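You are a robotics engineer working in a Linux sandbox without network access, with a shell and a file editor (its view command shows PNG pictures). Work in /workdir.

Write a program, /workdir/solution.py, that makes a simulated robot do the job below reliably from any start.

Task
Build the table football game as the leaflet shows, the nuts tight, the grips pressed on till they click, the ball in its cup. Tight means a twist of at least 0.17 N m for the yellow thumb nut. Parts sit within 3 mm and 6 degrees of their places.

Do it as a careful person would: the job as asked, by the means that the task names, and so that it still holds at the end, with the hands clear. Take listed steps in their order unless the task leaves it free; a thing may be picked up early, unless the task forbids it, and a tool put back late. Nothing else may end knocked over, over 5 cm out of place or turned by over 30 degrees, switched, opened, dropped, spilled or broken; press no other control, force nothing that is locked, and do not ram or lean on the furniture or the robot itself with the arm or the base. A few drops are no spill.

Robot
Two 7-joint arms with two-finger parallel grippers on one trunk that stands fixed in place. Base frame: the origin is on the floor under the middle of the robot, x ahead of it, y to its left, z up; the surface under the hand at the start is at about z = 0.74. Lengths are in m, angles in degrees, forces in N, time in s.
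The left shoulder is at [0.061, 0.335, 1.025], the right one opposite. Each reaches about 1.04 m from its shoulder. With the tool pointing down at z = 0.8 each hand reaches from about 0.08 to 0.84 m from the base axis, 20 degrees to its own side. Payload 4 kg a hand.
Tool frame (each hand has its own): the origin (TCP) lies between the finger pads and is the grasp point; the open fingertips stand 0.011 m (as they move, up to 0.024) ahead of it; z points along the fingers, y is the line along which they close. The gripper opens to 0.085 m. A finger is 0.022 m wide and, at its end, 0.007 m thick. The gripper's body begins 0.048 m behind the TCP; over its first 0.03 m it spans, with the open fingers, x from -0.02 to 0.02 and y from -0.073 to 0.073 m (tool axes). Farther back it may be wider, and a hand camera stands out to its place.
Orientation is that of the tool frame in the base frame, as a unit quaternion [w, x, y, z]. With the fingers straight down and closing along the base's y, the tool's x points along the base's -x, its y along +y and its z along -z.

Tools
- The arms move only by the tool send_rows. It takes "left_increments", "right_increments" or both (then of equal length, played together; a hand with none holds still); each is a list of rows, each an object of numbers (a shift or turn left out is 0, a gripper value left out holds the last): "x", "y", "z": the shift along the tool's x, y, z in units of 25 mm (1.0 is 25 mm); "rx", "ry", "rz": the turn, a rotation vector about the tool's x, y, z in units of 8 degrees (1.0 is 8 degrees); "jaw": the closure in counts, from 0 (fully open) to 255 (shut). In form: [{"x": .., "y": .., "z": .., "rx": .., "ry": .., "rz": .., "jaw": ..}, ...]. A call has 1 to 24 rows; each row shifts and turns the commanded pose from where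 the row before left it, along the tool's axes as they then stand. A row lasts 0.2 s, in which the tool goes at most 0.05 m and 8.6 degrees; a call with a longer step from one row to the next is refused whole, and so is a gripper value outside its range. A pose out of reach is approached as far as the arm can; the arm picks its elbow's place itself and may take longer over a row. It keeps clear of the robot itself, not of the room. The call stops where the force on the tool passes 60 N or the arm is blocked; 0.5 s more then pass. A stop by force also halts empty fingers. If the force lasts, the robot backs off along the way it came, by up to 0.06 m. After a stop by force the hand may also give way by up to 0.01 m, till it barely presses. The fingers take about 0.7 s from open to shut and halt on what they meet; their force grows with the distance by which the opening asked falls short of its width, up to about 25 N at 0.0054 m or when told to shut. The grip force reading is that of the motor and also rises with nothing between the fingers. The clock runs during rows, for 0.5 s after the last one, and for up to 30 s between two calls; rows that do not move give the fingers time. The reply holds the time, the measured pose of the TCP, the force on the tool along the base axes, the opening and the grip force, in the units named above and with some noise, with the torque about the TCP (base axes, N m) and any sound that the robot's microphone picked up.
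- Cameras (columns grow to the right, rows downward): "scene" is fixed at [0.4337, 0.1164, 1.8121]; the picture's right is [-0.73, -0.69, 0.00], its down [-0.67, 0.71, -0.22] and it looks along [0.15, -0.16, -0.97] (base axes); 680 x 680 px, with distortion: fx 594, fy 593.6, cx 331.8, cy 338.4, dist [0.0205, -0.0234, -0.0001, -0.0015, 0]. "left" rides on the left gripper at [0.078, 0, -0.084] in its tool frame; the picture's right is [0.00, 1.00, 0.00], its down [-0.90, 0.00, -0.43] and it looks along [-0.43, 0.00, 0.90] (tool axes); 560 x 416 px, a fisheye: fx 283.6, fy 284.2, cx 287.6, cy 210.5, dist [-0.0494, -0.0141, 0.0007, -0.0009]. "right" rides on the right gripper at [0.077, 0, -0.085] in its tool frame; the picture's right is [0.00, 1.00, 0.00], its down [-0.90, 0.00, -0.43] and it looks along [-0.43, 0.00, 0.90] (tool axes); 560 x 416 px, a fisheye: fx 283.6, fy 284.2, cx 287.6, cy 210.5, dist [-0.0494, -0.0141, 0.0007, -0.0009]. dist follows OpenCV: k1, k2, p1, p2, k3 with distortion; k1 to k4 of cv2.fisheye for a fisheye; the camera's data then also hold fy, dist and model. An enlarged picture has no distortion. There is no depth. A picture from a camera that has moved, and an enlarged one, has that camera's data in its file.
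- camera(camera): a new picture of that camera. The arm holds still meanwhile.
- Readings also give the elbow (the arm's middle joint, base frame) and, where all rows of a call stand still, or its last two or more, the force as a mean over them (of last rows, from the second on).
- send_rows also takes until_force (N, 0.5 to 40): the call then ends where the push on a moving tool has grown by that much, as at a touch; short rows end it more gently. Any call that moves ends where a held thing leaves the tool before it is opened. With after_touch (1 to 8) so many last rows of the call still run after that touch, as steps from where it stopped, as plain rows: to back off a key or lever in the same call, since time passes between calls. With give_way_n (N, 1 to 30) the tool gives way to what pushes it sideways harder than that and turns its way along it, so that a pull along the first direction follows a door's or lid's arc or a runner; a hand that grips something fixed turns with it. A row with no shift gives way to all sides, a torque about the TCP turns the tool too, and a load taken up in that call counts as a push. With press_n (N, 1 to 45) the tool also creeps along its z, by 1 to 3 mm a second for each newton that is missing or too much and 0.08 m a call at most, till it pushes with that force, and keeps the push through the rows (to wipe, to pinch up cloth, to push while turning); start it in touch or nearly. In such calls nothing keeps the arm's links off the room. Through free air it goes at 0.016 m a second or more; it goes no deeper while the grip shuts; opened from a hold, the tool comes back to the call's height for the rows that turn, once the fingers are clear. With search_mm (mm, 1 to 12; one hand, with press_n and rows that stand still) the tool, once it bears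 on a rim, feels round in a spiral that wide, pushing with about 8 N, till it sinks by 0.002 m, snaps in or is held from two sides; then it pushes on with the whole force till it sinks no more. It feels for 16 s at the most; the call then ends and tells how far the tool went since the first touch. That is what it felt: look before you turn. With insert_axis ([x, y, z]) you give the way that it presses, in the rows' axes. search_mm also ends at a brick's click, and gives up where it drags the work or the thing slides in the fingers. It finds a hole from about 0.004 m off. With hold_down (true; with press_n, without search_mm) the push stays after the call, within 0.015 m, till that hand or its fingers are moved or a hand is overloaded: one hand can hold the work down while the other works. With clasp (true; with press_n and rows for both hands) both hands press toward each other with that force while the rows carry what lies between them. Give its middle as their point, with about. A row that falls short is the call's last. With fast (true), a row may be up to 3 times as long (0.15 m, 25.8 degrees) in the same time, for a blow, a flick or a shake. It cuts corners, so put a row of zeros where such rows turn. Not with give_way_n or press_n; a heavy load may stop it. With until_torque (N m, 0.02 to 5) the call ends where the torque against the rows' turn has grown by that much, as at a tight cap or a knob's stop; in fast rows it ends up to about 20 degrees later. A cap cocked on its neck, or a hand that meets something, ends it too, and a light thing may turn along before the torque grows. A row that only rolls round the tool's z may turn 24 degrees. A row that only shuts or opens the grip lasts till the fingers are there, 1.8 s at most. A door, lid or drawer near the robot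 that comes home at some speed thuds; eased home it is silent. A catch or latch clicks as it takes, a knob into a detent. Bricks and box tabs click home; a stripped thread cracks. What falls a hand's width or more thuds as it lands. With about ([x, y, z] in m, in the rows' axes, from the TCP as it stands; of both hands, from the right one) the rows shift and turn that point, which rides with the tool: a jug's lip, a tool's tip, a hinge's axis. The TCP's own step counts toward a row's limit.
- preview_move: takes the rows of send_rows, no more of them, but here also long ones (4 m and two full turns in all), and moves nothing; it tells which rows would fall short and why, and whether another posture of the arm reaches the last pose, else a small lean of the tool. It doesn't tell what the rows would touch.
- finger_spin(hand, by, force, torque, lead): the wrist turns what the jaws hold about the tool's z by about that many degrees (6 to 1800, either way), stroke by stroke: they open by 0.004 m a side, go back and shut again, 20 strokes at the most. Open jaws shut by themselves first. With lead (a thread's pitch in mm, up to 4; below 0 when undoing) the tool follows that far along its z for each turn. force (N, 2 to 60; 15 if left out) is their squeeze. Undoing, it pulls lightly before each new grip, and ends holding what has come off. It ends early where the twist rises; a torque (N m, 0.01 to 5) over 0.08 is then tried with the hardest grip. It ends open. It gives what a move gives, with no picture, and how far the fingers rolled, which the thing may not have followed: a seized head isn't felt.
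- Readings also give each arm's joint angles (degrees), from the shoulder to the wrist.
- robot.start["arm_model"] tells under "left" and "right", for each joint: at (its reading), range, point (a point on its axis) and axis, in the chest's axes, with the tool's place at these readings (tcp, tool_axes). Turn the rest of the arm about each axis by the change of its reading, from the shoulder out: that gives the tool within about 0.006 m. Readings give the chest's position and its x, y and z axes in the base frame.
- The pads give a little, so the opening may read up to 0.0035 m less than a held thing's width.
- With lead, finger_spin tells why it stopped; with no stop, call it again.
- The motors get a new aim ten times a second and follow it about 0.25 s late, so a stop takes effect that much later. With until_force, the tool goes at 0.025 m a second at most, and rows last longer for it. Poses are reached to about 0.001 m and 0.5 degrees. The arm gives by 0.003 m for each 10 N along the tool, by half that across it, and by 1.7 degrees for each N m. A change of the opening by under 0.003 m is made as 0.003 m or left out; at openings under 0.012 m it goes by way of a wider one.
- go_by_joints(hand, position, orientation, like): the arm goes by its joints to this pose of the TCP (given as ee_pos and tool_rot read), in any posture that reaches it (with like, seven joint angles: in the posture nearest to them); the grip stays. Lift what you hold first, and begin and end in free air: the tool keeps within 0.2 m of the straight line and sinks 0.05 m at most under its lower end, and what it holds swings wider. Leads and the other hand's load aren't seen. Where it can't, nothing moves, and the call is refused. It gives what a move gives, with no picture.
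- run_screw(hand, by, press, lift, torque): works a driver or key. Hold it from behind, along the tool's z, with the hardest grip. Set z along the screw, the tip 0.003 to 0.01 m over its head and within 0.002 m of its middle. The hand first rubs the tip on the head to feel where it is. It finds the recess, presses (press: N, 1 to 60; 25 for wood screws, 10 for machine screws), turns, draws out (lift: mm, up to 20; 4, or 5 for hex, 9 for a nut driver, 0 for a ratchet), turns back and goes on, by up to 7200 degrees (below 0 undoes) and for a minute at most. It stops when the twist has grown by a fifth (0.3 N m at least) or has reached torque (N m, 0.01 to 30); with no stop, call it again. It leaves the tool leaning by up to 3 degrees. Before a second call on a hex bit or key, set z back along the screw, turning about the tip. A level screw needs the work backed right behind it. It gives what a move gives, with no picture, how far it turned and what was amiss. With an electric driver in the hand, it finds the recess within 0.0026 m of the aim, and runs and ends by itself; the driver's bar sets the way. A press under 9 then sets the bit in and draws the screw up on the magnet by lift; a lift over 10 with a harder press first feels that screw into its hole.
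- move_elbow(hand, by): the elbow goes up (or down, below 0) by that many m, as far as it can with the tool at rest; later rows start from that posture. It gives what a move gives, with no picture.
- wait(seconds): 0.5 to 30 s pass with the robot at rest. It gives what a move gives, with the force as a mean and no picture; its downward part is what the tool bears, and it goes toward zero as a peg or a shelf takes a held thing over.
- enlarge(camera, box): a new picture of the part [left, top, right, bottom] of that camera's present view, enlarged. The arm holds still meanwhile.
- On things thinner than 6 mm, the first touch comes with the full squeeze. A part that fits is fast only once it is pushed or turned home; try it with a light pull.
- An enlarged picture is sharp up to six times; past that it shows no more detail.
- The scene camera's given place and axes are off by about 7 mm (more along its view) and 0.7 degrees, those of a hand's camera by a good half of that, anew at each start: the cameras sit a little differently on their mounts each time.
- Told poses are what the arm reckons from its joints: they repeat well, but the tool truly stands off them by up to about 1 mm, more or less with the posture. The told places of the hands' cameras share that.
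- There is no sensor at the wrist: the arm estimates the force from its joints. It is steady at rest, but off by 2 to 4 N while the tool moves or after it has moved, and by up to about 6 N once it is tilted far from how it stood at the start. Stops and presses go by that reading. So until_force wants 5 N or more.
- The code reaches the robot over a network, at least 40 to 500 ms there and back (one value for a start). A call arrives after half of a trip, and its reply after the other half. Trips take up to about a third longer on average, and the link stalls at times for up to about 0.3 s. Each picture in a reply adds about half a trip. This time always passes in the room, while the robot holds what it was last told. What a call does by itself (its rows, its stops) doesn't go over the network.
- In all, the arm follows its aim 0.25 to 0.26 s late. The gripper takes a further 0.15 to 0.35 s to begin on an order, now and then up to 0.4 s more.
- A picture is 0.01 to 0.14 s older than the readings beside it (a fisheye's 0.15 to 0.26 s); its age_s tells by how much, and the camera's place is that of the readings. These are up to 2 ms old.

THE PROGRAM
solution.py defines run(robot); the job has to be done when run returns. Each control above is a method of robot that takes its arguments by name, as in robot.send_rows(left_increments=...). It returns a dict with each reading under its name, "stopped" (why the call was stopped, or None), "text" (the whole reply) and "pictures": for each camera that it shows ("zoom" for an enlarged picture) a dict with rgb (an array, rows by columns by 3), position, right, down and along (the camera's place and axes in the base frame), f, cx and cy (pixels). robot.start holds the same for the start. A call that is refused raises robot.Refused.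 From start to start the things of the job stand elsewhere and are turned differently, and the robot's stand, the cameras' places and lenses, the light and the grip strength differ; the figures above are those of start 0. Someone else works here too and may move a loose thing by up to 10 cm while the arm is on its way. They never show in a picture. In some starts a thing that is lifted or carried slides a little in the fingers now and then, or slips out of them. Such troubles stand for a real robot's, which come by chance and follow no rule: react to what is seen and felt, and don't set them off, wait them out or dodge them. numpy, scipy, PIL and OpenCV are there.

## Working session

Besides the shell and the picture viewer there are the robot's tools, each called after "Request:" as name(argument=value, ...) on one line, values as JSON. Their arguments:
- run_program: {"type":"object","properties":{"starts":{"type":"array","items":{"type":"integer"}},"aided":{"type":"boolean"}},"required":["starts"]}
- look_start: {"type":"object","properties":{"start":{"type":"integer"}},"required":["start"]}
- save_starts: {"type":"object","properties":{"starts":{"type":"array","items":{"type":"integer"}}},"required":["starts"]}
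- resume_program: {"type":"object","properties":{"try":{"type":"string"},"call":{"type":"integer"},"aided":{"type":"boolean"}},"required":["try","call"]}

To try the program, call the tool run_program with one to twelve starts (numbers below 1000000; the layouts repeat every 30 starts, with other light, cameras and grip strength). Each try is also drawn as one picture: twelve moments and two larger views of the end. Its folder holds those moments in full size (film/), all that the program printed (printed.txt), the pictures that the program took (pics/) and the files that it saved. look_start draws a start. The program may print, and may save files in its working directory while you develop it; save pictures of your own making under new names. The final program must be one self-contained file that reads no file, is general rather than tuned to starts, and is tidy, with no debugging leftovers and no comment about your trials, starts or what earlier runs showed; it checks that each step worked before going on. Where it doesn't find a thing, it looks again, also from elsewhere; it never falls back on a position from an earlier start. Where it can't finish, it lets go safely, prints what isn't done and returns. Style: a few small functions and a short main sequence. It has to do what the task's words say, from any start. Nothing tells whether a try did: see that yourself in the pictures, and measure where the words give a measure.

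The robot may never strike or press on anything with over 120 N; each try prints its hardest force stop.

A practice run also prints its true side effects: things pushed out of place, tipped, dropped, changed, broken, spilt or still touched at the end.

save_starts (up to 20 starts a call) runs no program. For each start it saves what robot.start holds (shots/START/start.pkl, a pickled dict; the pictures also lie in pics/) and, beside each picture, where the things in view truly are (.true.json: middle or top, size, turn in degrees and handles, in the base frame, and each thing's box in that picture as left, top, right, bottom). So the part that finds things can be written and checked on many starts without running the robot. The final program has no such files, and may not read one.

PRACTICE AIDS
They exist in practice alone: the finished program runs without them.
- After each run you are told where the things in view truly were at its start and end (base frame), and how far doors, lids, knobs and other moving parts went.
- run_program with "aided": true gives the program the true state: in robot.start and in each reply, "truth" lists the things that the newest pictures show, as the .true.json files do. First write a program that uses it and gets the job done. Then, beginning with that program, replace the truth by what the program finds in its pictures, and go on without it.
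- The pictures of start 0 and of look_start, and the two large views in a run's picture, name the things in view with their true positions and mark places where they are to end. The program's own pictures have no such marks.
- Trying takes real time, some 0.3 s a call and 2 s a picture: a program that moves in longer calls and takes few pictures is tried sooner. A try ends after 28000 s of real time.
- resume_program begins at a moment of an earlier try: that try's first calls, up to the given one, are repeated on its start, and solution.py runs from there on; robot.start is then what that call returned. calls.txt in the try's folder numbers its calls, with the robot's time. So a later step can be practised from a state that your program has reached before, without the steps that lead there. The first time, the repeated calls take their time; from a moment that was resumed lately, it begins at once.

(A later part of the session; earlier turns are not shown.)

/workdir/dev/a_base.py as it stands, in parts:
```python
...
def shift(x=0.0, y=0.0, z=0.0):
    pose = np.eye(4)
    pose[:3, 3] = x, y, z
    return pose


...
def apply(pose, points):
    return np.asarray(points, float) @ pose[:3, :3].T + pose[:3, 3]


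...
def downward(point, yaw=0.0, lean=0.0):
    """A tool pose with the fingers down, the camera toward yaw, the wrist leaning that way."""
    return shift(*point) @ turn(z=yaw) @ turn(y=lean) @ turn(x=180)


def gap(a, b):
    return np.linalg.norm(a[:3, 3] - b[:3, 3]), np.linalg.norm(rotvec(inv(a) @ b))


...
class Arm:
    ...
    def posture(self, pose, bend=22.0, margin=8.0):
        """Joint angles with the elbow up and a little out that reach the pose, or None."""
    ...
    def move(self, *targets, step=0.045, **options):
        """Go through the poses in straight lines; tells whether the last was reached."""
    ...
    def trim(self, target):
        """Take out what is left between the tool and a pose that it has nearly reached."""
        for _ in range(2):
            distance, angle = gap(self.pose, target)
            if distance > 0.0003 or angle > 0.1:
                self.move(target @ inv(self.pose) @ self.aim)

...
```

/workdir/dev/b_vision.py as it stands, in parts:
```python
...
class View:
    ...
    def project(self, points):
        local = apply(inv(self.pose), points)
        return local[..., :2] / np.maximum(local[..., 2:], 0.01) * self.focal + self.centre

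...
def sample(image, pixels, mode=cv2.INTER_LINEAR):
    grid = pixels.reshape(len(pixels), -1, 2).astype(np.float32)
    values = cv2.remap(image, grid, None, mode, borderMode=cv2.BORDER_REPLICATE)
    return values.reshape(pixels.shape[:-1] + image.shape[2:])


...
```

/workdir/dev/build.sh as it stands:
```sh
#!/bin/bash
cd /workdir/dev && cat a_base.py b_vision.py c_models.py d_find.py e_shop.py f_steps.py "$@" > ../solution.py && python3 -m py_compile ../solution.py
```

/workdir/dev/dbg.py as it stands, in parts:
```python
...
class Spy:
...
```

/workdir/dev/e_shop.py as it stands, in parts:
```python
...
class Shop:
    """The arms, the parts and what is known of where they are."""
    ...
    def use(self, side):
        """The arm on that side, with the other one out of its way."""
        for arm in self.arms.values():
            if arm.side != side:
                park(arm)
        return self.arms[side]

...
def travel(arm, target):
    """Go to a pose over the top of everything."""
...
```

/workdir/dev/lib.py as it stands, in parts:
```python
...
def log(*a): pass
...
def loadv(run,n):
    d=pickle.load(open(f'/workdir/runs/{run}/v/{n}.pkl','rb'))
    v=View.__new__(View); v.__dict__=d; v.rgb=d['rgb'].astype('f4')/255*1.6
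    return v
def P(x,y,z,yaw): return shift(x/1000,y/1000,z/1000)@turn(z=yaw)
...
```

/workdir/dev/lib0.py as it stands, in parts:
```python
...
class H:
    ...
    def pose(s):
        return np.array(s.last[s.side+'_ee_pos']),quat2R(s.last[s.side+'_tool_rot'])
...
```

```bash
cd /workdir/dev; cat > g3.py <<'EOF'
exec(open('/workdir/dev/lib.py').read())
import re,sys,glob
rows=[];out=[]
for f in sorted(glob.glob('/workdir/runs/021_*/log.txt')):
    run=f.split('/')[-2]; L=open(f).read().split('\n')
    i=next(i for i,l in enumerate(L) if l.endswith('STATE 1'))
    l=next(l for l in L[i:] if re.match(r'#\d+ t\d+ cabinet ',l))
    m=re.match(r'#(\d+) t\d+ cabinet \S+ \[(\S+) (\S+) (\S+) y(\S+?)[ \]]',l); n=int(m[1]); c=P(*map(float,m.groups()[1:]))
    v=loadv(run,n)
    for ys in (-86,86):
        X,Y=np.meshgrid(np.arange(-155,155,0.2),np.arange(ys-12,ys+12,0.4))
        im=sample(v.rgb,v.project(apply(c,np.dstack([X,Y,np.full(X.shape,64.)])/1000)))
        im=np.clip(im*190,0,255).astype('u1')[:,:,::-1].copy()
        for x in (-97.5,-32.5,32.5,97.5):
            for d in (-3.75,3.75): cv2.line(im,(int((x+d+155)*5),0),(int((x+d+155)*5),12),(255,0,255),1)
        rows.append(im)
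cv2.imwrite('/workdir/dev/v.png',np.vstack(rows))
EOF
python3 g3.py
```

```text
(no output)
```

View /workdir/dev/v.png

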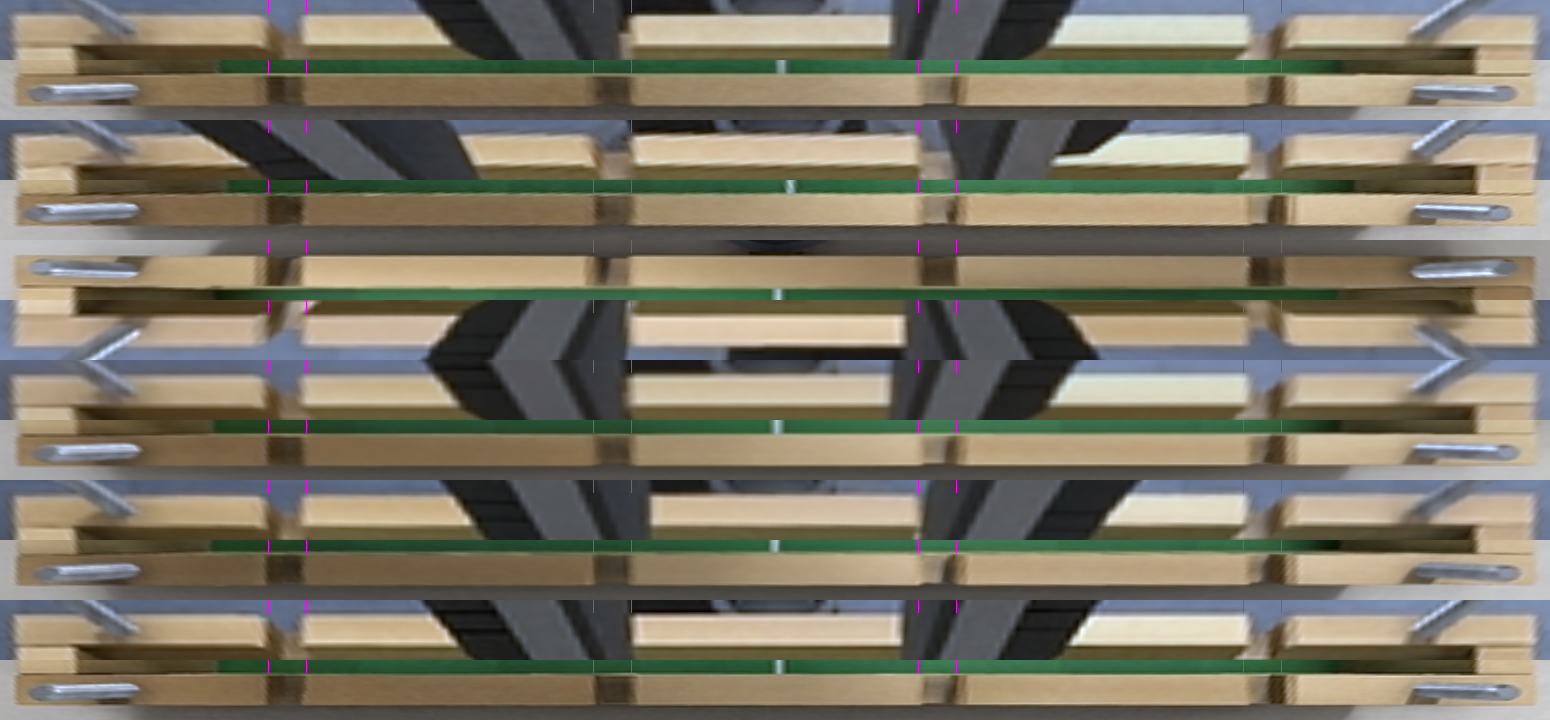

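```bash
cd /workdir/runs; cat > /workdir/dev/sh.py <<'EOF'
import sys,glob,re,collections,numpy as np
D=collections.defaultdict(list)
for f in sorted(glob.glob('/workdir/runs/%s_*/log.txt'%sys.argv[1])):
    last=None;L=open(f).read().split('\n')
    for i,l in enumerate(L):
        w=l.split()
        if len(w)>3 and w[2]=='hold': last=next(k for k in w[3:7] if k in 'goal rod rail nut grip bar ball'.split())
        if len(w)>3 and w[2]=='route' and 'ball' in w: last='ball'
        if ' short by' in l:
            v=[float(x) for x in re.findall(r'-?\d+\.?\d*',l.split('short by')[1])]; p=L[i-1].split()
            if p[3] in('6','l','r') and p[2]=='down': D[last].append(v[2])
            else: D[last+' again'].append((f.split('/')[-2][9:],w[0],p[3],*v))
for k,v in D.items():
    if 'again' in k: print(k,*v)
    else: print(k,len(v),np.percentile(v,[0,5,25,50,75,90,100]).round(1))
EOF
python3 /workdir/dev/sh.py 021; python3 /workdir/dev/sh.py 020
```

```text
goal 12 [-1.2 -1.1 -0.9 -0.5 28.8 50.9 51. ]
goal again ('64', '#277', '10', 1.59, 0.18, 2.33) ('64', '#304', '10', 0.17, -2.28, -0.64) ('66', '#288', '10', 0.39, -0.56, 50.63) ('66', '#289', 'None', -0.51, 0.64, -1.27) ('76', '#213', '10', 0.51, -0.13, 50.14) ('76', '#214', 'None', -4.19, -10.23, -0.96) ('80', '#278', '10', 1.32, 0.66, 50.9) ('80', '#279', 'None', -1.38, 1.56, -1.2)
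rod 30 [-0.8 -0.6 -0.2 -0.1  0.1  0.2  0.4]
rail 9 [-0.1 -0.1  0.1  0.3  0.8  7.5  7.8]
nut 16 [-0.2 -0.2  0.1  1.   5.5  6.1  6.1]
nut again ('64', '#608', '10', -0.0, 0.07, 6.1) ('64', '#609', 'None', -0.0, -1.73, 0.1) ('64', '#639', '10', 0.07, -0.62, -0.31) ('64', '#667', '10', 0.67, 0.39, 6.02) ('64', '#668', 'None', 0.87, -0.81, 0.12) ('78', '#413', '10', -0.46, -0.35, -0.35) ('78', '#456', '10', 0.31, 1.2, 5.11) ('78', '#457', 'None', -4.99, -7.0, -1.39) ('80', '#652', '10', -0.49, 0.7, -0.08) ('80', '#679', '10', 0.87, 0.34, 6.31) ('80', '#680', 'None', -0.93, 1.64, -0.29)
rail again ('66', '#414', '10', 0.5, -0.02, 7.44) ('66', '#415', 'None', -2.0, -0.22, -0.76) ('76', '#369', '10', 0.18, -0.11, 7.99) ('76', '#370', 'None', 0.98, -1.11, -0.31)
goal 19 [-1.3 -1.2 -1.  -0.6 50.4 51.4 52.1]
rod 32 [-1.3 -0.5 -0.1  0.1  0.3  0.6  0.9]
rail 16 [-2.2 -1.9 -1.6 -1.   5.9 22.9 23.8]
nut 32 [ 5.2  5.7  6.2  6.4  7.  11.8 12.2]
bar 16 [-0.8 -0.7 -0.5 -0.2  0.1  6.9 14.2]
ball 7 [-0.3 -0.2 -0.1  0.1  0.4  0.5  0.6]
goal again ('33', '#243', 'r', 1.64, -1.16, -0.85) ('39', '#267', 'r', -1.16, 0.12, -1.03) ('41', '#208', 'r', -0.36, -0.28, -1.25) ('48', '#187', 'r', 1.7, 0.14, -0.51) ('53', '#168', 'r', -0.96, -10.22, -1.29) ('53', '#301', 'r', -0.61, -0.29, -1.29) ('56', '#214', 'r', 1.43, -9.23, -1.43)
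nut again ('33', '#494', 'r', -3.8, 1.93, 4.38) ('38', '#531', 'r', -2.01, 0.05, 6.05) ('39', '#513', 'r', -2.41, 1.34, 5.32) ('41', '#477', 'r', -0.73, -1.26, 5.86) ('53', '#494', 'r', -3.17, -0.9, 6.23) ('53', '#536', 'r', -0.85, 0.34, 5.7)
bar again ('33', '#769', 'r', -0.03, 2.19, 0.43) ('53', '#833', 'r', -1.26, -0.28, -0.9)
rail again ('39', '#392', 'l', -2.83, 1.41, -0.89) ('39', '#415', 'l', 0.51, 3.37, -1.17) ('41', '#359', 'l', -0.1, 2.2, -0.88) ('53', '#450', 'l', 0.7, -1.16, -0.8)
```

```bash
cd /workdir/runs; grep -h "TROUBLE" 021_start76/log.txt 021_start64/log.txt 021_start80/log.txt| cut -c1-150; grep -n -B8 "no way to the top rail\|fingers missed the top" 021_start64/log.txt | cut -c1-250 | head -40
```

```text
#371 t763 TROUBLE the top rail sits askew
#389 t807 TROUBLE no way is found to move the top rail
#404 t837 TROUBLE no way is found to move the top rail
#417 t867 TROUBLE no way is found to move the top rail
#432 t897 TROUBLE no way is found to move the top rail
#443 t922 TROUBLE no way is found to move the top rail
#409 t866 TROUBLE the blue defence rod isn't seen to sit right
#456 t986 TROUBLE no way to the top rail (the hand fell short)
#500 t1068 TROUBLE the fingers missed the top rail
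#822 t2400 TROUBLE the blue grip doesn't click
#902 t2582 TROUBLE the blue grip doesn't click
#982 t2764 TROUBLE the blue grip doesn't click
#336 t733 TROUBLE the red defence rod isn't seen to sit right
#373 t832 TROUBLE the red defence rod sits askew
#536 t1138 TROUBLE the top rail slipped out of the fingers
#793 t2318 TROUBLE the red grip doesn't click
#871 t2486 TROUBLE the red grip doesn't click
#947 t2651 TROUBLE the red grip doesn't click
173-#443 t964 hold blue defence rod 0.6404 0.7249 [ 0.29  0.19 -0.11] [-0.01 -0.13  0.02] TRUE [ 1.31 -0.3  -0.84] {'yaw': 90.0, 'tilt': 90}
174-#446 t968 cabinet 0.8351 [512.8 -55.3 740.3 y-90.0 s0.1] [-0.06 -0.04 -0.07] -0.02227
175-#447 t968 seated blue defence rod 0.6585 [-0.78 -1.09  0.03] [ 0.33  0.06 -0.06]
176-#447 t968 STATE 5
177-#449 t972 cabinet 0.9542 [513.1 -55.3 740.1 y-90.0 s0.1] [-0.02  0.25 -0.17] 0.04906
178-#449 t972 route top rail left 0.3812 14 [464.8 584.0 766.3 y-88.9] [427.1 4.5 830.5 y-90.0 s0.1] True
179-#452 t979 inspect top rail 0.2719 0 [466.7 523.4 740.0 y-89.2] (0.0008753,0.2739)
180-#454 t981 inspect top rail 0.448 0 [466.7 523.4 740.0 y-89.1] (0.0009225,0.2441)
181:#456 t986 TROUBLE no way to the top rail (the hand fell short)
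--
193-#487 t1045 cabinet 0.7828 [512.6 -55.7 739.8 y-90.0 s0.1] [-0.15 -0.47 -0.23] 7.786e-05
194-#488 t1045 seated top rail 0.6531 [0.55 0.42 0.05] [ 0.01 -0.23 -0.12]
195-#488 t1045 STATE 6
196-#490 t1049 cabinet 0.8644 [512.9 -55.3 739.8 y-90.0 s0.1] [-0.36  0.36  0.01] -0.004594
197-#490 t1049 route top rail left 0.3552 14 [507.3 420.1 766.3 y87.4] [599.0 4.6 830.1 y-90.0 s0.1] True
198-#493 t1056 inspect top rail 0.3439 0 [511.4 480.9 740.0 y87.4] (0.001698,0.03511)
199-#495 t1058 inspect top rail 0.4091 0 [511.3 480.9 740.0 y87.4] (0.00155,0.03596)
200-#500 t1068 grasp top rail 0 14
201:#500 t1068 TROUBLE the fingers missed the top rail
```

```bash
cd /workdir/dev; cat > x5.py <<'EOF'
def run(robot):
    shop=Shop(Spy(robot)); rng=np.random.default_rng(1); R={k:[] for k in 'ABCD'}
    for side in ('right','left'):
        arm=shop.use(side)
        for i in range(7):
            t=downward([rng.uniform(.42,.64),rng.uniform(-.2,.08),0.93],rng.uniform(-120,120))
            if arm.posture(t) is None: continue
            for k in 'ABCD':
                travel(arm,shift(*rng.uniform(-.05,.05,2),0.06)@t); arm.move(shift(z=0.025)@t)
                e=lambda z:((arm.pose[:3,3]-t[:3,3]-[0,0,z])*1000)
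                tr=[e(.025)]
                if k=='A':
                    arm.move(shift(z=0.004)@t,until_force=7); tr.append(e(.004)); arm.trim(shift(z=0.004)@t); tr.append(e(.004))
                    arm.move(shift(z=-0.005)@arm.aim,step=0.002,until_force=6); tr.append(e(-.001))
                if k=='B':
                    arm.move(shift(z=0.004)@t,until_force=7); tr.append(e(.004))
                    arm.move(shift(z=-0.005)@arm.aim,step=0.002,until_force=6); tr.append(e(-.001))
                if k in 'CD':
                    arm.move(shift(z=0.014)@t,until_force=7); tr.append(e(.014)); last=.014
                    for z in (.009,.004,-.001):
                        d=-e(last)/1000*(1 if k=='C' else .6); d[2]=z-last; last=z
                        arm.move(shift(*d)@arm.aim,step=0.002,until_force=6); tr.append(e(z))
                log(side,k,*[x.round(1) for x in tr],gap(arm.pose,t)[1])
                R[k].append(np.linalg.norm(tr[-1][:2]))
    for k in R: print(k,np.round(R[k],2),np.mean(R[k]))
EOF
./build.sh dbg.py x5.py
```

```text
(no output)
```

Request:
run_program(starts=[0])

```text
start 0: the program ran to its end; ended at 573 s after 326 calls; force stops 0; side effects: none; picture: runs/022_start0/film.png
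truly, at the start (base frame, m): football cabinet middle [0.683, -0.043, 0.784], turned -88.0 degrees; red defence rod middle [0.663, 0.234, 0.783], turned -90.0 degrees; blue attack rod middle [0.686, 0.194, 0.783], turned 90.0 degrees; red attack rod middle [0.663, 0.326, 0.783], turned -90.0 degrees; blue defence rod middle [0.686, 0.286, 0.783], turned 90.0 degrees; red goal middle [0.89, -0.215, 0.766], turned 156.0 degrees; red score bar middle [0.501, -0.505, 0.757], turned -135.0 degrees; top rail middle [0.464, -0.017, 0.746], turned 95.0 degrees; blue goal middle [0.548, -0.305, 0.766], turned 161.0 degrees; blue score bar middle [0.464, -0.246, 0.757], turned -31.0 degrees; top rail middle [0.533, -0.057, 0.746], turned -92.0 degrees; small ball middle [0.573, 0.26, 0.795], turned -90.0 degrees; red rod grip middle [0.788, -0.298, 0.749], turned -80.0 degrees; blue rod grip middle [0.712, -0.348, 0.749], turned 60.0 degrees; red rod grip middle [0.622, -0.45, 0.749], turned -70.0 degrees; blue rod grip middle [0.529, -0.41, 0.749], turned 81.0 degrees
truly, at the end (base frame, m): football cabinet middle [0.683, -0.043, 0.784], turned -88.0 degrees; red defence rod middle [0.663, 0.234, 0.783], turned -90.0 degrees; blue attack rod middle [0.686, 0.194, 0.783], turned 90.0 degrees; red attack rod middle [0.663, 0.326, 0.783], turned -90.0 degrees; blue defence rod middle [0.686, 0.286, 0.783], turned 90.0 degrees; red goal middle [0.89, -0.215, 0.766], turned 156.0 degrees; red score bar middle [0.501, -0.505, 0.757], turned -135.0 degrees; top rail middle [0.464, -0.017, 0.746], turned 95.0 degrees; blue goal middle [0.548, -0.305, 0.766], turned 161.0 degrees; blue score bar middle [0.464, -0.246, 0.757], turned -31.0 degrees; top rail middle [0.533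, -0.057, 0.746], turned -92.0 degrees; small ball middle [0.573, 0.26, 0.795], turned -90.0 degrees; red rod grip middle [0.788, -0.298, 0.749], turned -80.0 degrees; blue rod grip middle [0.712, -0.348, 0.749], turned 60.0 degrees; red rod grip middle [0.622, -0.45, 0.749], turned -70.0 degrees; blue rod grip middle [0.529, -0.41, 0.749], turned 81.0 degrees
A [0.71 0.18 0.69 0.38 0.85 0.93 0.86 0.11 0.39 0.22 0.72 0.09 0.48 0.44] 0.5031894554791823
B [0.64 0.32 0.4  0.81 0.67 0.9  0.55 0.1  0.67 0.35 0.41 0.67 0.68 0.41] 0.5415966253906916
C [0.5  0.32 0.67 0.37 0.42 0.67 0.58 0.56 0.65 0.27 0.31 0.39 0.24 0.49] 0.4606483360178993
D [0.25 0.32 0.83 0.78 0.23 1.   0.42 0.51 0.49 0.4  0.5  0.62 0.37 0.51] 0.5156448198146034
```

```bash
cd /workdir/runs; cut -d' ' -f3- 022_start0/log.txt | head -32
```

```text
right A [-0.1  0.1 -0. ] [-0.1  0.3 -0.2] [-0.1  0.5  0.3] [-0.6  0.4 -0.7] 0.3404
right B [-0.5  0.1  0.1] [-0.1  0.4  0.1] [-0.3  0.6 -0.7] 0.3404
right C [ 0.2 -0.2  0.1] [ 0.3 -0.1 -0.4] [-0.9  0.6 -0. ] [ 0.6 -0.1 -0.6] [ 0.5  0.1 -0.1] 0.3404
right D [ 0.1  0.2 -0.7] [ 0.1  0.6 -0.5] [-0.   0.5 -0.7] [ 0.2 -0.3 -1.1] [ 0.1 -0.2 -1. ] 0.1811
right A [ 0.5  0.9 -1.7] [ 0.3  0.8 -2. ] [ 0.5  0.5 -0.1] [ 0.   0.2 -0.6] 0.3415
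right B [-0.1 -0.1  0.1] [ 0.1 -0.  -0.1] [ 0.3  0.1 -0.5] 0.1488
right C [-0.2  0.4 -0. ] [ 0.   0.1 -0.5] [ 0.1  0.3 -0. ] [-0.1 -0.4 -0.6] [ 0.3  0.1 -0.5] 0.1488
right D [ 0.4 -0.4 -0.2] [ 0.1 -0.5 -0.8] [ 0.2 -0.1 -0.3] [-0.1 -0.1 -1. ] [ 0.3  0.1 -0.5] 0.1488
right A [-0.6 -0.6 -0. ] [-0.6 -0.8 -0.9] [-0.4  0.3  0.2] [-0.3  0.6 -0.1] 0.1635
right B [-0.4 -0.  -0.7] [-0.  -0.4 -1.5] [-0.3 -0.2 -0.3] 0.2566
right C [-0.6 -0.7 -0.6] [-0.6 -0.6 -0.9] [ 0.3  0.3 -1. ] [ 0.7 -0.3 -1. ] [-0.6 -0.2 -1. ] 0.2302
right D [ 0.6 -0.6 -1.3] [ 0.4 -0.6 -1.2] [ 0.2 -0.1 -1.6] [ 0.2 -0.2 -1.5] [ 0.7 -0.5 -1.8] 0.199
right A [ 0.7 -1.1 -1.6] [ 0.5 -1.1 -1.4] [ 0.5  0.4 -0.1] [ 0.1  0.4 -0.1] 0.1625
right B [ 0.4 -1.2 -1.5] [ 0.6 -0.8 -1.7] [ 0.3 -0.7 -1.6] 0.01196
right C [ 0.6 -0.9 -1.8] [ 0.4 -1.1 -2.4] [ 0.2  0.2 -1.7] [-0.3 -0.4 -2.3] [-0.1  0.4 -2.3] 0.01196
right D [ 0.  -1.6 -2.2] [ 0.  -1.1 -2.7] [ 0.2  0.2 -1.5] [-0.7 -0.2 -2.3] [ 0.2 -0.7 -2.6] 0.01196
right A [-0.1 -0.7 -1.8] [ 0.1 -0.7 -2.6] [0.  0.6 0. ] [0.1 0.8 0.4] 0.2368
right B [-0.2 -1.  -2.1] [-0.2 -1.  -2.6] [ 0.1 -0.7 -2.4] 0.2368
right C [ 0.  -1.4 -2.2] [ 0.1 -1.4 -2.8] [ 0.2  0.8 -2.6] [-0.6  0.  -2.2] [ 0.3 -0.3 -2.7] 0.1867
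right D [-0.1 -0.6 -2.2] [ 0.1 -0.6 -2.8] [ 0.3 -0.4 -2.5] [-0.2  0.1 -2.8] [ 0.2  0.  -3.3] 0.1867
right A [ 0.5 -1.  -3.4] [-0.6 -1.3 -3.6] [ 0.6 -0.6 -0.3] [ 0.4 -0.9 -0.8] 0.3639
right B [-0.  -0.6 -3.7] [-0.4 -1.2 -4.1] [ 0.3 -0.9 -4.2] 0.03213
right C [-0.4 -0.8 -3.5] [-0.2 -0.2 -3.5] [-0.2 -0.1 -3.5] [ 0.3 -0.4 -4.6] [ 0.7  0.1 -4.1] 0.03213
right D [ 0.3 -1.3 -3.6] [ 0.1 -0.4 -4.1] [ 0.4 -0.5 -4.1] [-0.  -0.5 -4.5] [-0.3  0.9 -4.2] 0.1653
right A [ 0.1 -0.8 -4.5] [ 0.2 -0.7 -4.7] [ 0.8 -0.1 -0.2] [ 0.9 -0.1  0.1] 0.308
right B [ 0.2 -0.4 -4.3] [ 0.2 -0.6 -4.7] [ 0.5 -0.3 -4.4] 0.308
right C [ 0.1 -0.8 -4.7] [ 0.5 -0.6 -4.5] [-0.5  0.3 -4.5] [-0.2  0.1 -4.9] [ 0.6  0.2 -4.9] 0.308
right D [-0.  -0.1 -4.9] [-0.1 -0.3 -4.8] [ 0.2 -0.  -4.9] [ 0.5  0.4 -5. ] [ 0.1 -0.4 -5.4] 0.114
left A [ 0.1 -0.5  0.4] [ 0.   0.3 -0.1] [-0.1  0.1  0.3] [ 0.  -0.1 -0.8] 0.1873
left B [-0.2  0.6  0.2] [ 0.5  0.3 -0.5] [ 0.1 -0.  -0.6] 0.1873
left C [ 0.1  0.2 -0.2] [-0.7  0.5 -0.6] [ 0.6 -0.3 -0.3] [-0.3 -0.  -0.2] [ 0.4  0.4 -0.5] 0.3443
left D [0.4 0.3 0.4] [ 0.5 -0.  -0.5] [ 0.2 -0.  -0.7] [0.  0.2 0.1] [-0.3 -0.4 -0.4] 0.3311
```

```bash
cd /workdir/runs; grep "^#21[0-9] " 021_start76/log.txt | cut -c1-420; echo; grep "^#45[2-9] \|^#46[0-9] " 021_start78/log.txt | cut -c1-420; echo;  grep "^#16[4-9] \|^#17[0-9] " 020_start53/log.txt | cut -c1-420
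```

```text
#212 t491 down 6 r [546.4 114.0 852.8 y-89.4 s0.6] off [0. 0. 0.] F [ 1.4  1.  -0.4] T [-0.14, 0.14, -0.03] o 0.0612 37.4 J [  44   57    5   49   -4   73 -130] stopped in row 7 (right hand): the force on the tool changed by as much as was asked; the commanded pose now lies on the row's line, as far along as the tool got
#212 t491 short by [ 0.71 -0.53 50.94]
#213 t493 down 10 r [546.2 114.4 852.0 y-89.0 s0.5] off [0. 0. 0.] F [ 1.3  1.1 -0.9] T [-0.22, 0.31, -0.15] o 0.0612 37 J [  44   57    4   49   -4   73 -129] stopped in row 5 (right hand): the force on the tool changed by as much as was asked; the commanded pose now lies on the row's line, as far along as the tool got
#213 t493 short by [ 0.51 -0.13 50.14]
#214 t506 down None r [541.5 104.3 800.9 y-91.5 s0.7] off [0. 0. 0.] F [6.9 3.1 3.4] T [0.14, 0.28, 0.36] o 0.0609 37.5 J [  44   59    5   56   -5   64 -130] None the right tool went since the first touch: [-0.0046, -0.0098, -0.0002]
#214 t506 short by [ -4.19 -10.23  -0.96]
#218 t512 cabinet 0.9153 [539.6 -64.7 740.2 y-90.5 s0.1] [ 9.47 -7.5   0.13] -1.099
#219 t512 seated red goal 0.8781 [ 0.26  0.45 -1.04] [ 0.18 -0.19 -0.7 ]
#219 t512 STATE 0

#455 t1029 down 6 r [597.9 -193.3 855.2 y87.2 s0.4] off [0. 0. 0.] F [ 2.3 -0.8  0.4] T [0.04, 0.53, 0.01] o 0.0248 39.7 J [ -2  47 -29  78  24  61  56] stopped in row 6 (right hand): the force on the tool changed by as much as was asked; the commanded pose now lies on the row's line, as far along as the tool got
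#455 t1029 short by [0.61 0.8  5.11]
#456 t1031 down 10 r [597.6 -192.9 855.2 y87.2] off [0. 0. 0.] F [ 0.9 -1.  -0.5] T [-0.04, 0.44, 0.13] o 0.0248 39.7 J [ -1  47 -29  78  24  61  56] stopped in row 5 (right hand): the force on the tool changed by as much as was asked; the commanded pose now lies on the row's line, as far along as the tool got
#456 t1031 short by [0.31 1.2  5.11]
#457 t1041 down None r [592.3 -201.1 848.7 y85.5 s0.5] off [0. 0. 0.] F [ 5.  -1.   6.6] T [-0.15, 0.45, -0.03] o 0.0245 39.8 J [ -2  46 -28  81  24  59  54] None the right tool went since the first touch: [-0.0048, -0.007, -0.0006]
#457 t1041 short by [-4.99 -7.   -1.39]
#458 t1106 spin r [592.7 -200.2 847.2 y175.3 s0.7] off [0. 0. 0.] F [ 1.6 -0.5 -1.3] T [-0.08, 0.31, 0.12] o 0.0371 0 J [  37   48   44   83  -37   63 -171] None fingers rolled: 990.0 strokes: 6
#459 t1179 spin r [592.8 -199.8 847.4 y175.3 s0.6] off [0. 0. 0.] F [ 1.1 -0.3 -1.4] T [-0.05, 0.34, 0.12] o 0.0364 0 J [  39   49   46   82  -37   64 -171] None fingers rolled: 900.0 strokes: 6
#460 t1218 spin r [592.4 -200.0 846.0 y-66.8 s0.6] off [0. 0. 0.] F [ 2.1  1.3 -2.1] T [-0.28, 0.35, 0.05] o 0.0364 0 J [ 24  44  17  82 -14  56 -70] the twist at the wrist rose to the torque asked for fingers rolled: 295.0 strokes: 4
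#460 t1218 rolled 2185 True
#462 t1221 STATE 9
#466 t1226 cabinet 0.7387 [515.1 -65.0 739.9 y-94.1 s0.1] [ 4.8  -1.85 -0.08] -1.547
#466 t1226 route thumb nut right 6.269 24 [784.9 -390.7 767.8 y15.1 s15.0] [709.1 -391.3 767.8 y15.1 s15.0] False
#469 t1237 inspect thumb nut 0.4317 0 [789.4 -390.2 740.0 y15.1] (0.000939,6.019e-06)

#167 t343 down r [526.8 108.9 852.0 y91.0 s0.3] off [0. 0. 0.] F [-1.3 -0.5  1.6] T [-0.21, -0.22, 0.29] o 0.0609 33.8 J [ 25  64 -53  54  47  80  25] stopped in row 7 (right hand): the force on the tool changed by as much as was asked; the commanded pose now lies on the row's line, as far along as the tool got
#167 t343 short by [ 0.14  0.08 50.31]
#168 t358 search r [525.7 98.6 800.4 y88.1 s0.8] off [0. 0. 0.] F [5.2 0.9 1.4] T [0.56, 0.04, 0.41] o 0.0611 33.7 J [ 24  66 -49  60  46  71  21] None the right tool went since the first touch: [-0.0023, -0.0098, -0.0003]
#168 t358 short by [ -0.96 -10.22  -1.29]
#171 t361 seated red goal 0.878 0.02456 0.8753 0.6572 [-10.73   1.51  -1.23] [-0.04  0.73 -1.96]
#171 t361 STATE 0
#171 t361 relocate blue goal 1.007 [8.7 0.0 47.7 y-0.0 s30.0] [714.0 -406.0 740.0 y20.6]
#176 t368 inspect blue goal 0.622 [849.1 24.1 740.0 y21.1] (0.0003186,0.4816)
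```

```bash
cd /workdir/runs; awk '/STATE 5/{f=1} f' 021_start76/log.txt | cut -c1-260 | head -24; grep "locate top rail\|locate rack\|route top" 021_start76/log.txt | head -8 | cut -c1-200
```

```text
#346 t719 STATE 5
#348 t722 cabinet 0.8283 [540.5 -65.4 740.0 y-90.5 s0.1] [ 0.03 -0.11  0.07] 0.01365
#348 t722 route top rail left 0.2582 14 [516.6 416.0 766.3 y-90.5] [455.2 -4.6 830.5 y-90.5 s0.1] True
#351 t729 inspect top rail 0.3188 0 [516.0 356.6 740.0 y89.5] (0.000553,0.01141)
#353 t731 inspect top rail 0.4676 0 [516.1 356.6 740.0 y89.5] (0.0005591,0.05406)
#358 t740 grasp top rail 0.014 14
#360 t742 hold top rail 0.5312 0.9052 [ 0.   -0.37  0.25] [ 0.01  0.25 -0.11] TRUE [-1.21 -0.73 -0.01] {'yaw': -90.0, 'tilt': 0}
#364 t749 hold top rail 0.3971 0.4467 [ 0.02 -0.02  0.09] [0.   1.29 0.06] TRUE [-0.37 -0.1  -0.17] {'yaw': -90.0, 'tilt': 1}
#364 t749 cabinet 0.7534 [541.0 -65.7 739.8 y-90.5 s0.1] [ 0.27  0.52 -0.19] 0.009696
#368 t757 down 6 l [455.3 -4.5 838.6 y-91.0 s0.5] off [0. 0. 0.] F [ 1.1  0.1 -0.8] T [-0.07, 0.2, 0.05] o 0.014 37.7 J [ 17  48 -41  88  35  58  23] stopped in row 14 (left hand): the force on the tool changed by as much as was asked; the commanded pose now l
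#368 t757 short by [-0.02  0.09  7.79]
#369 t759 down 10 l [455.5 -4.7 838.8 y-91.1 s0.4] off [0. 0. 0.] F [ 1.4  0.6 -0.2] T [-0.34, 0.21, -0.09] o 0.014 38 J [ 17  48 -41  88  35  58  24] stopped in row 4 (left hand): the force on the tool changed by as much as was asked; the commanded pose now l
#369 t759 short by [ 0.18 -0.11  7.99]
#370 t763 down None l [456.3 -5.7 830.5 y-90.2 s5.4] off [0. 0. 0.] F [ 0.9 -2.  -0.8] T [0.12, 0.11, -0.01] o 0.014 38 J [ 22  50 -38  83  36  64  22] stopped in row 4 (left hand): it sank and bears again, or is held from two sides; the commanded pose is now 
#370 t763 short by [ 0.98 -1.11 -0.31]
#371 t763 hold top rail 0.3058 0.4346 [-0.01  0.03 -0.08] [-0.    4.61  0.18] TRUE [-1.48 -0.26 -5.54] {'yaw': -90.0, 'tilt': 0}
#371 t763 TROUBLE the top rail sits askew
#376 t777 set down l [516.7 417.0 772.9 y-90.8 s0.4] off [0. 0. 0.] F [-0.1 -1.3 -2.6] T [0.23, -0.02, -0.06] o 0.014 37.7 J [-34  49 -36 101  40  44  67] stopped in row 3 (left hand): the force on the tool changed by as much as was asked; the commanded pose n
#387 t798 flat (0.4454,[515.2 357.4 740.0 y89.2]) (0.1041,[517.4 520.5 740.0 y89.2]) (0,None) tilted (0.5955,[518.7 357.5 734.7 y89.2 s22.7]) (0.1312,[518.3 520.1 737.9 y89.2 s4.0])
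#387 t798 locate top rail 0.5955 [518.7 357.5 734.7 y89.2 s22.7]
#389 t807 cabinet 0.8357 [540.6 -65.4 739.9 y-90.5 s0.1] [-0.33 -0.39  0.03] -0.01581
#389 t807 TROUBLE no way is found to move the top rail
#400 t827 flat (0.4507,[515.7 357.6 740.0 y89.3]) (0.08118,[517.6 518.5 740.0 y89.2]) (0,None) tilted (0.5762,[518.8 357.5 739.0 y89.3 s19.8]) (0.1194,[520.8 517.7 739.3 y89.3 s20.8])
#400 t827 locate top rail 0.5762 [518.8 357.5 739.0 y89.3 s19.8]
#45 t93 locate rack 0.5263 [724.1 359.9 740.0 y0.1]
#45 t93 locate top rail 0.4199 [532.5 66.1 740.0 y89.5]
#45 t93 locate top rail 0.4141 [584.4 100.9 740.0 y94.5]
#97 t234 route top rail left 0.042 14 [532.0 6.1 766.3 y-90.5] [515.4 296.0 766.3 y-90.5] True
#112 t268 route top rail left 0.007302 14 [589.0 41.1 766.3 y-85.5] [715.8 572.7 766.3 y4.5] True
#348 t722 route top rail left 0.2582 14 [516.6 416.0 766.3 y-90.5] [455.2 -4.6 830.5 y-90.5 s0.1] True
#387 t798 locate top rail 0.5955 [518.7 357.5 734.7 y89.2 s22.7]
#400 t827 locate top rail 0.5762 [518.8 357.5 739.0 y89.3 s19.8]
```

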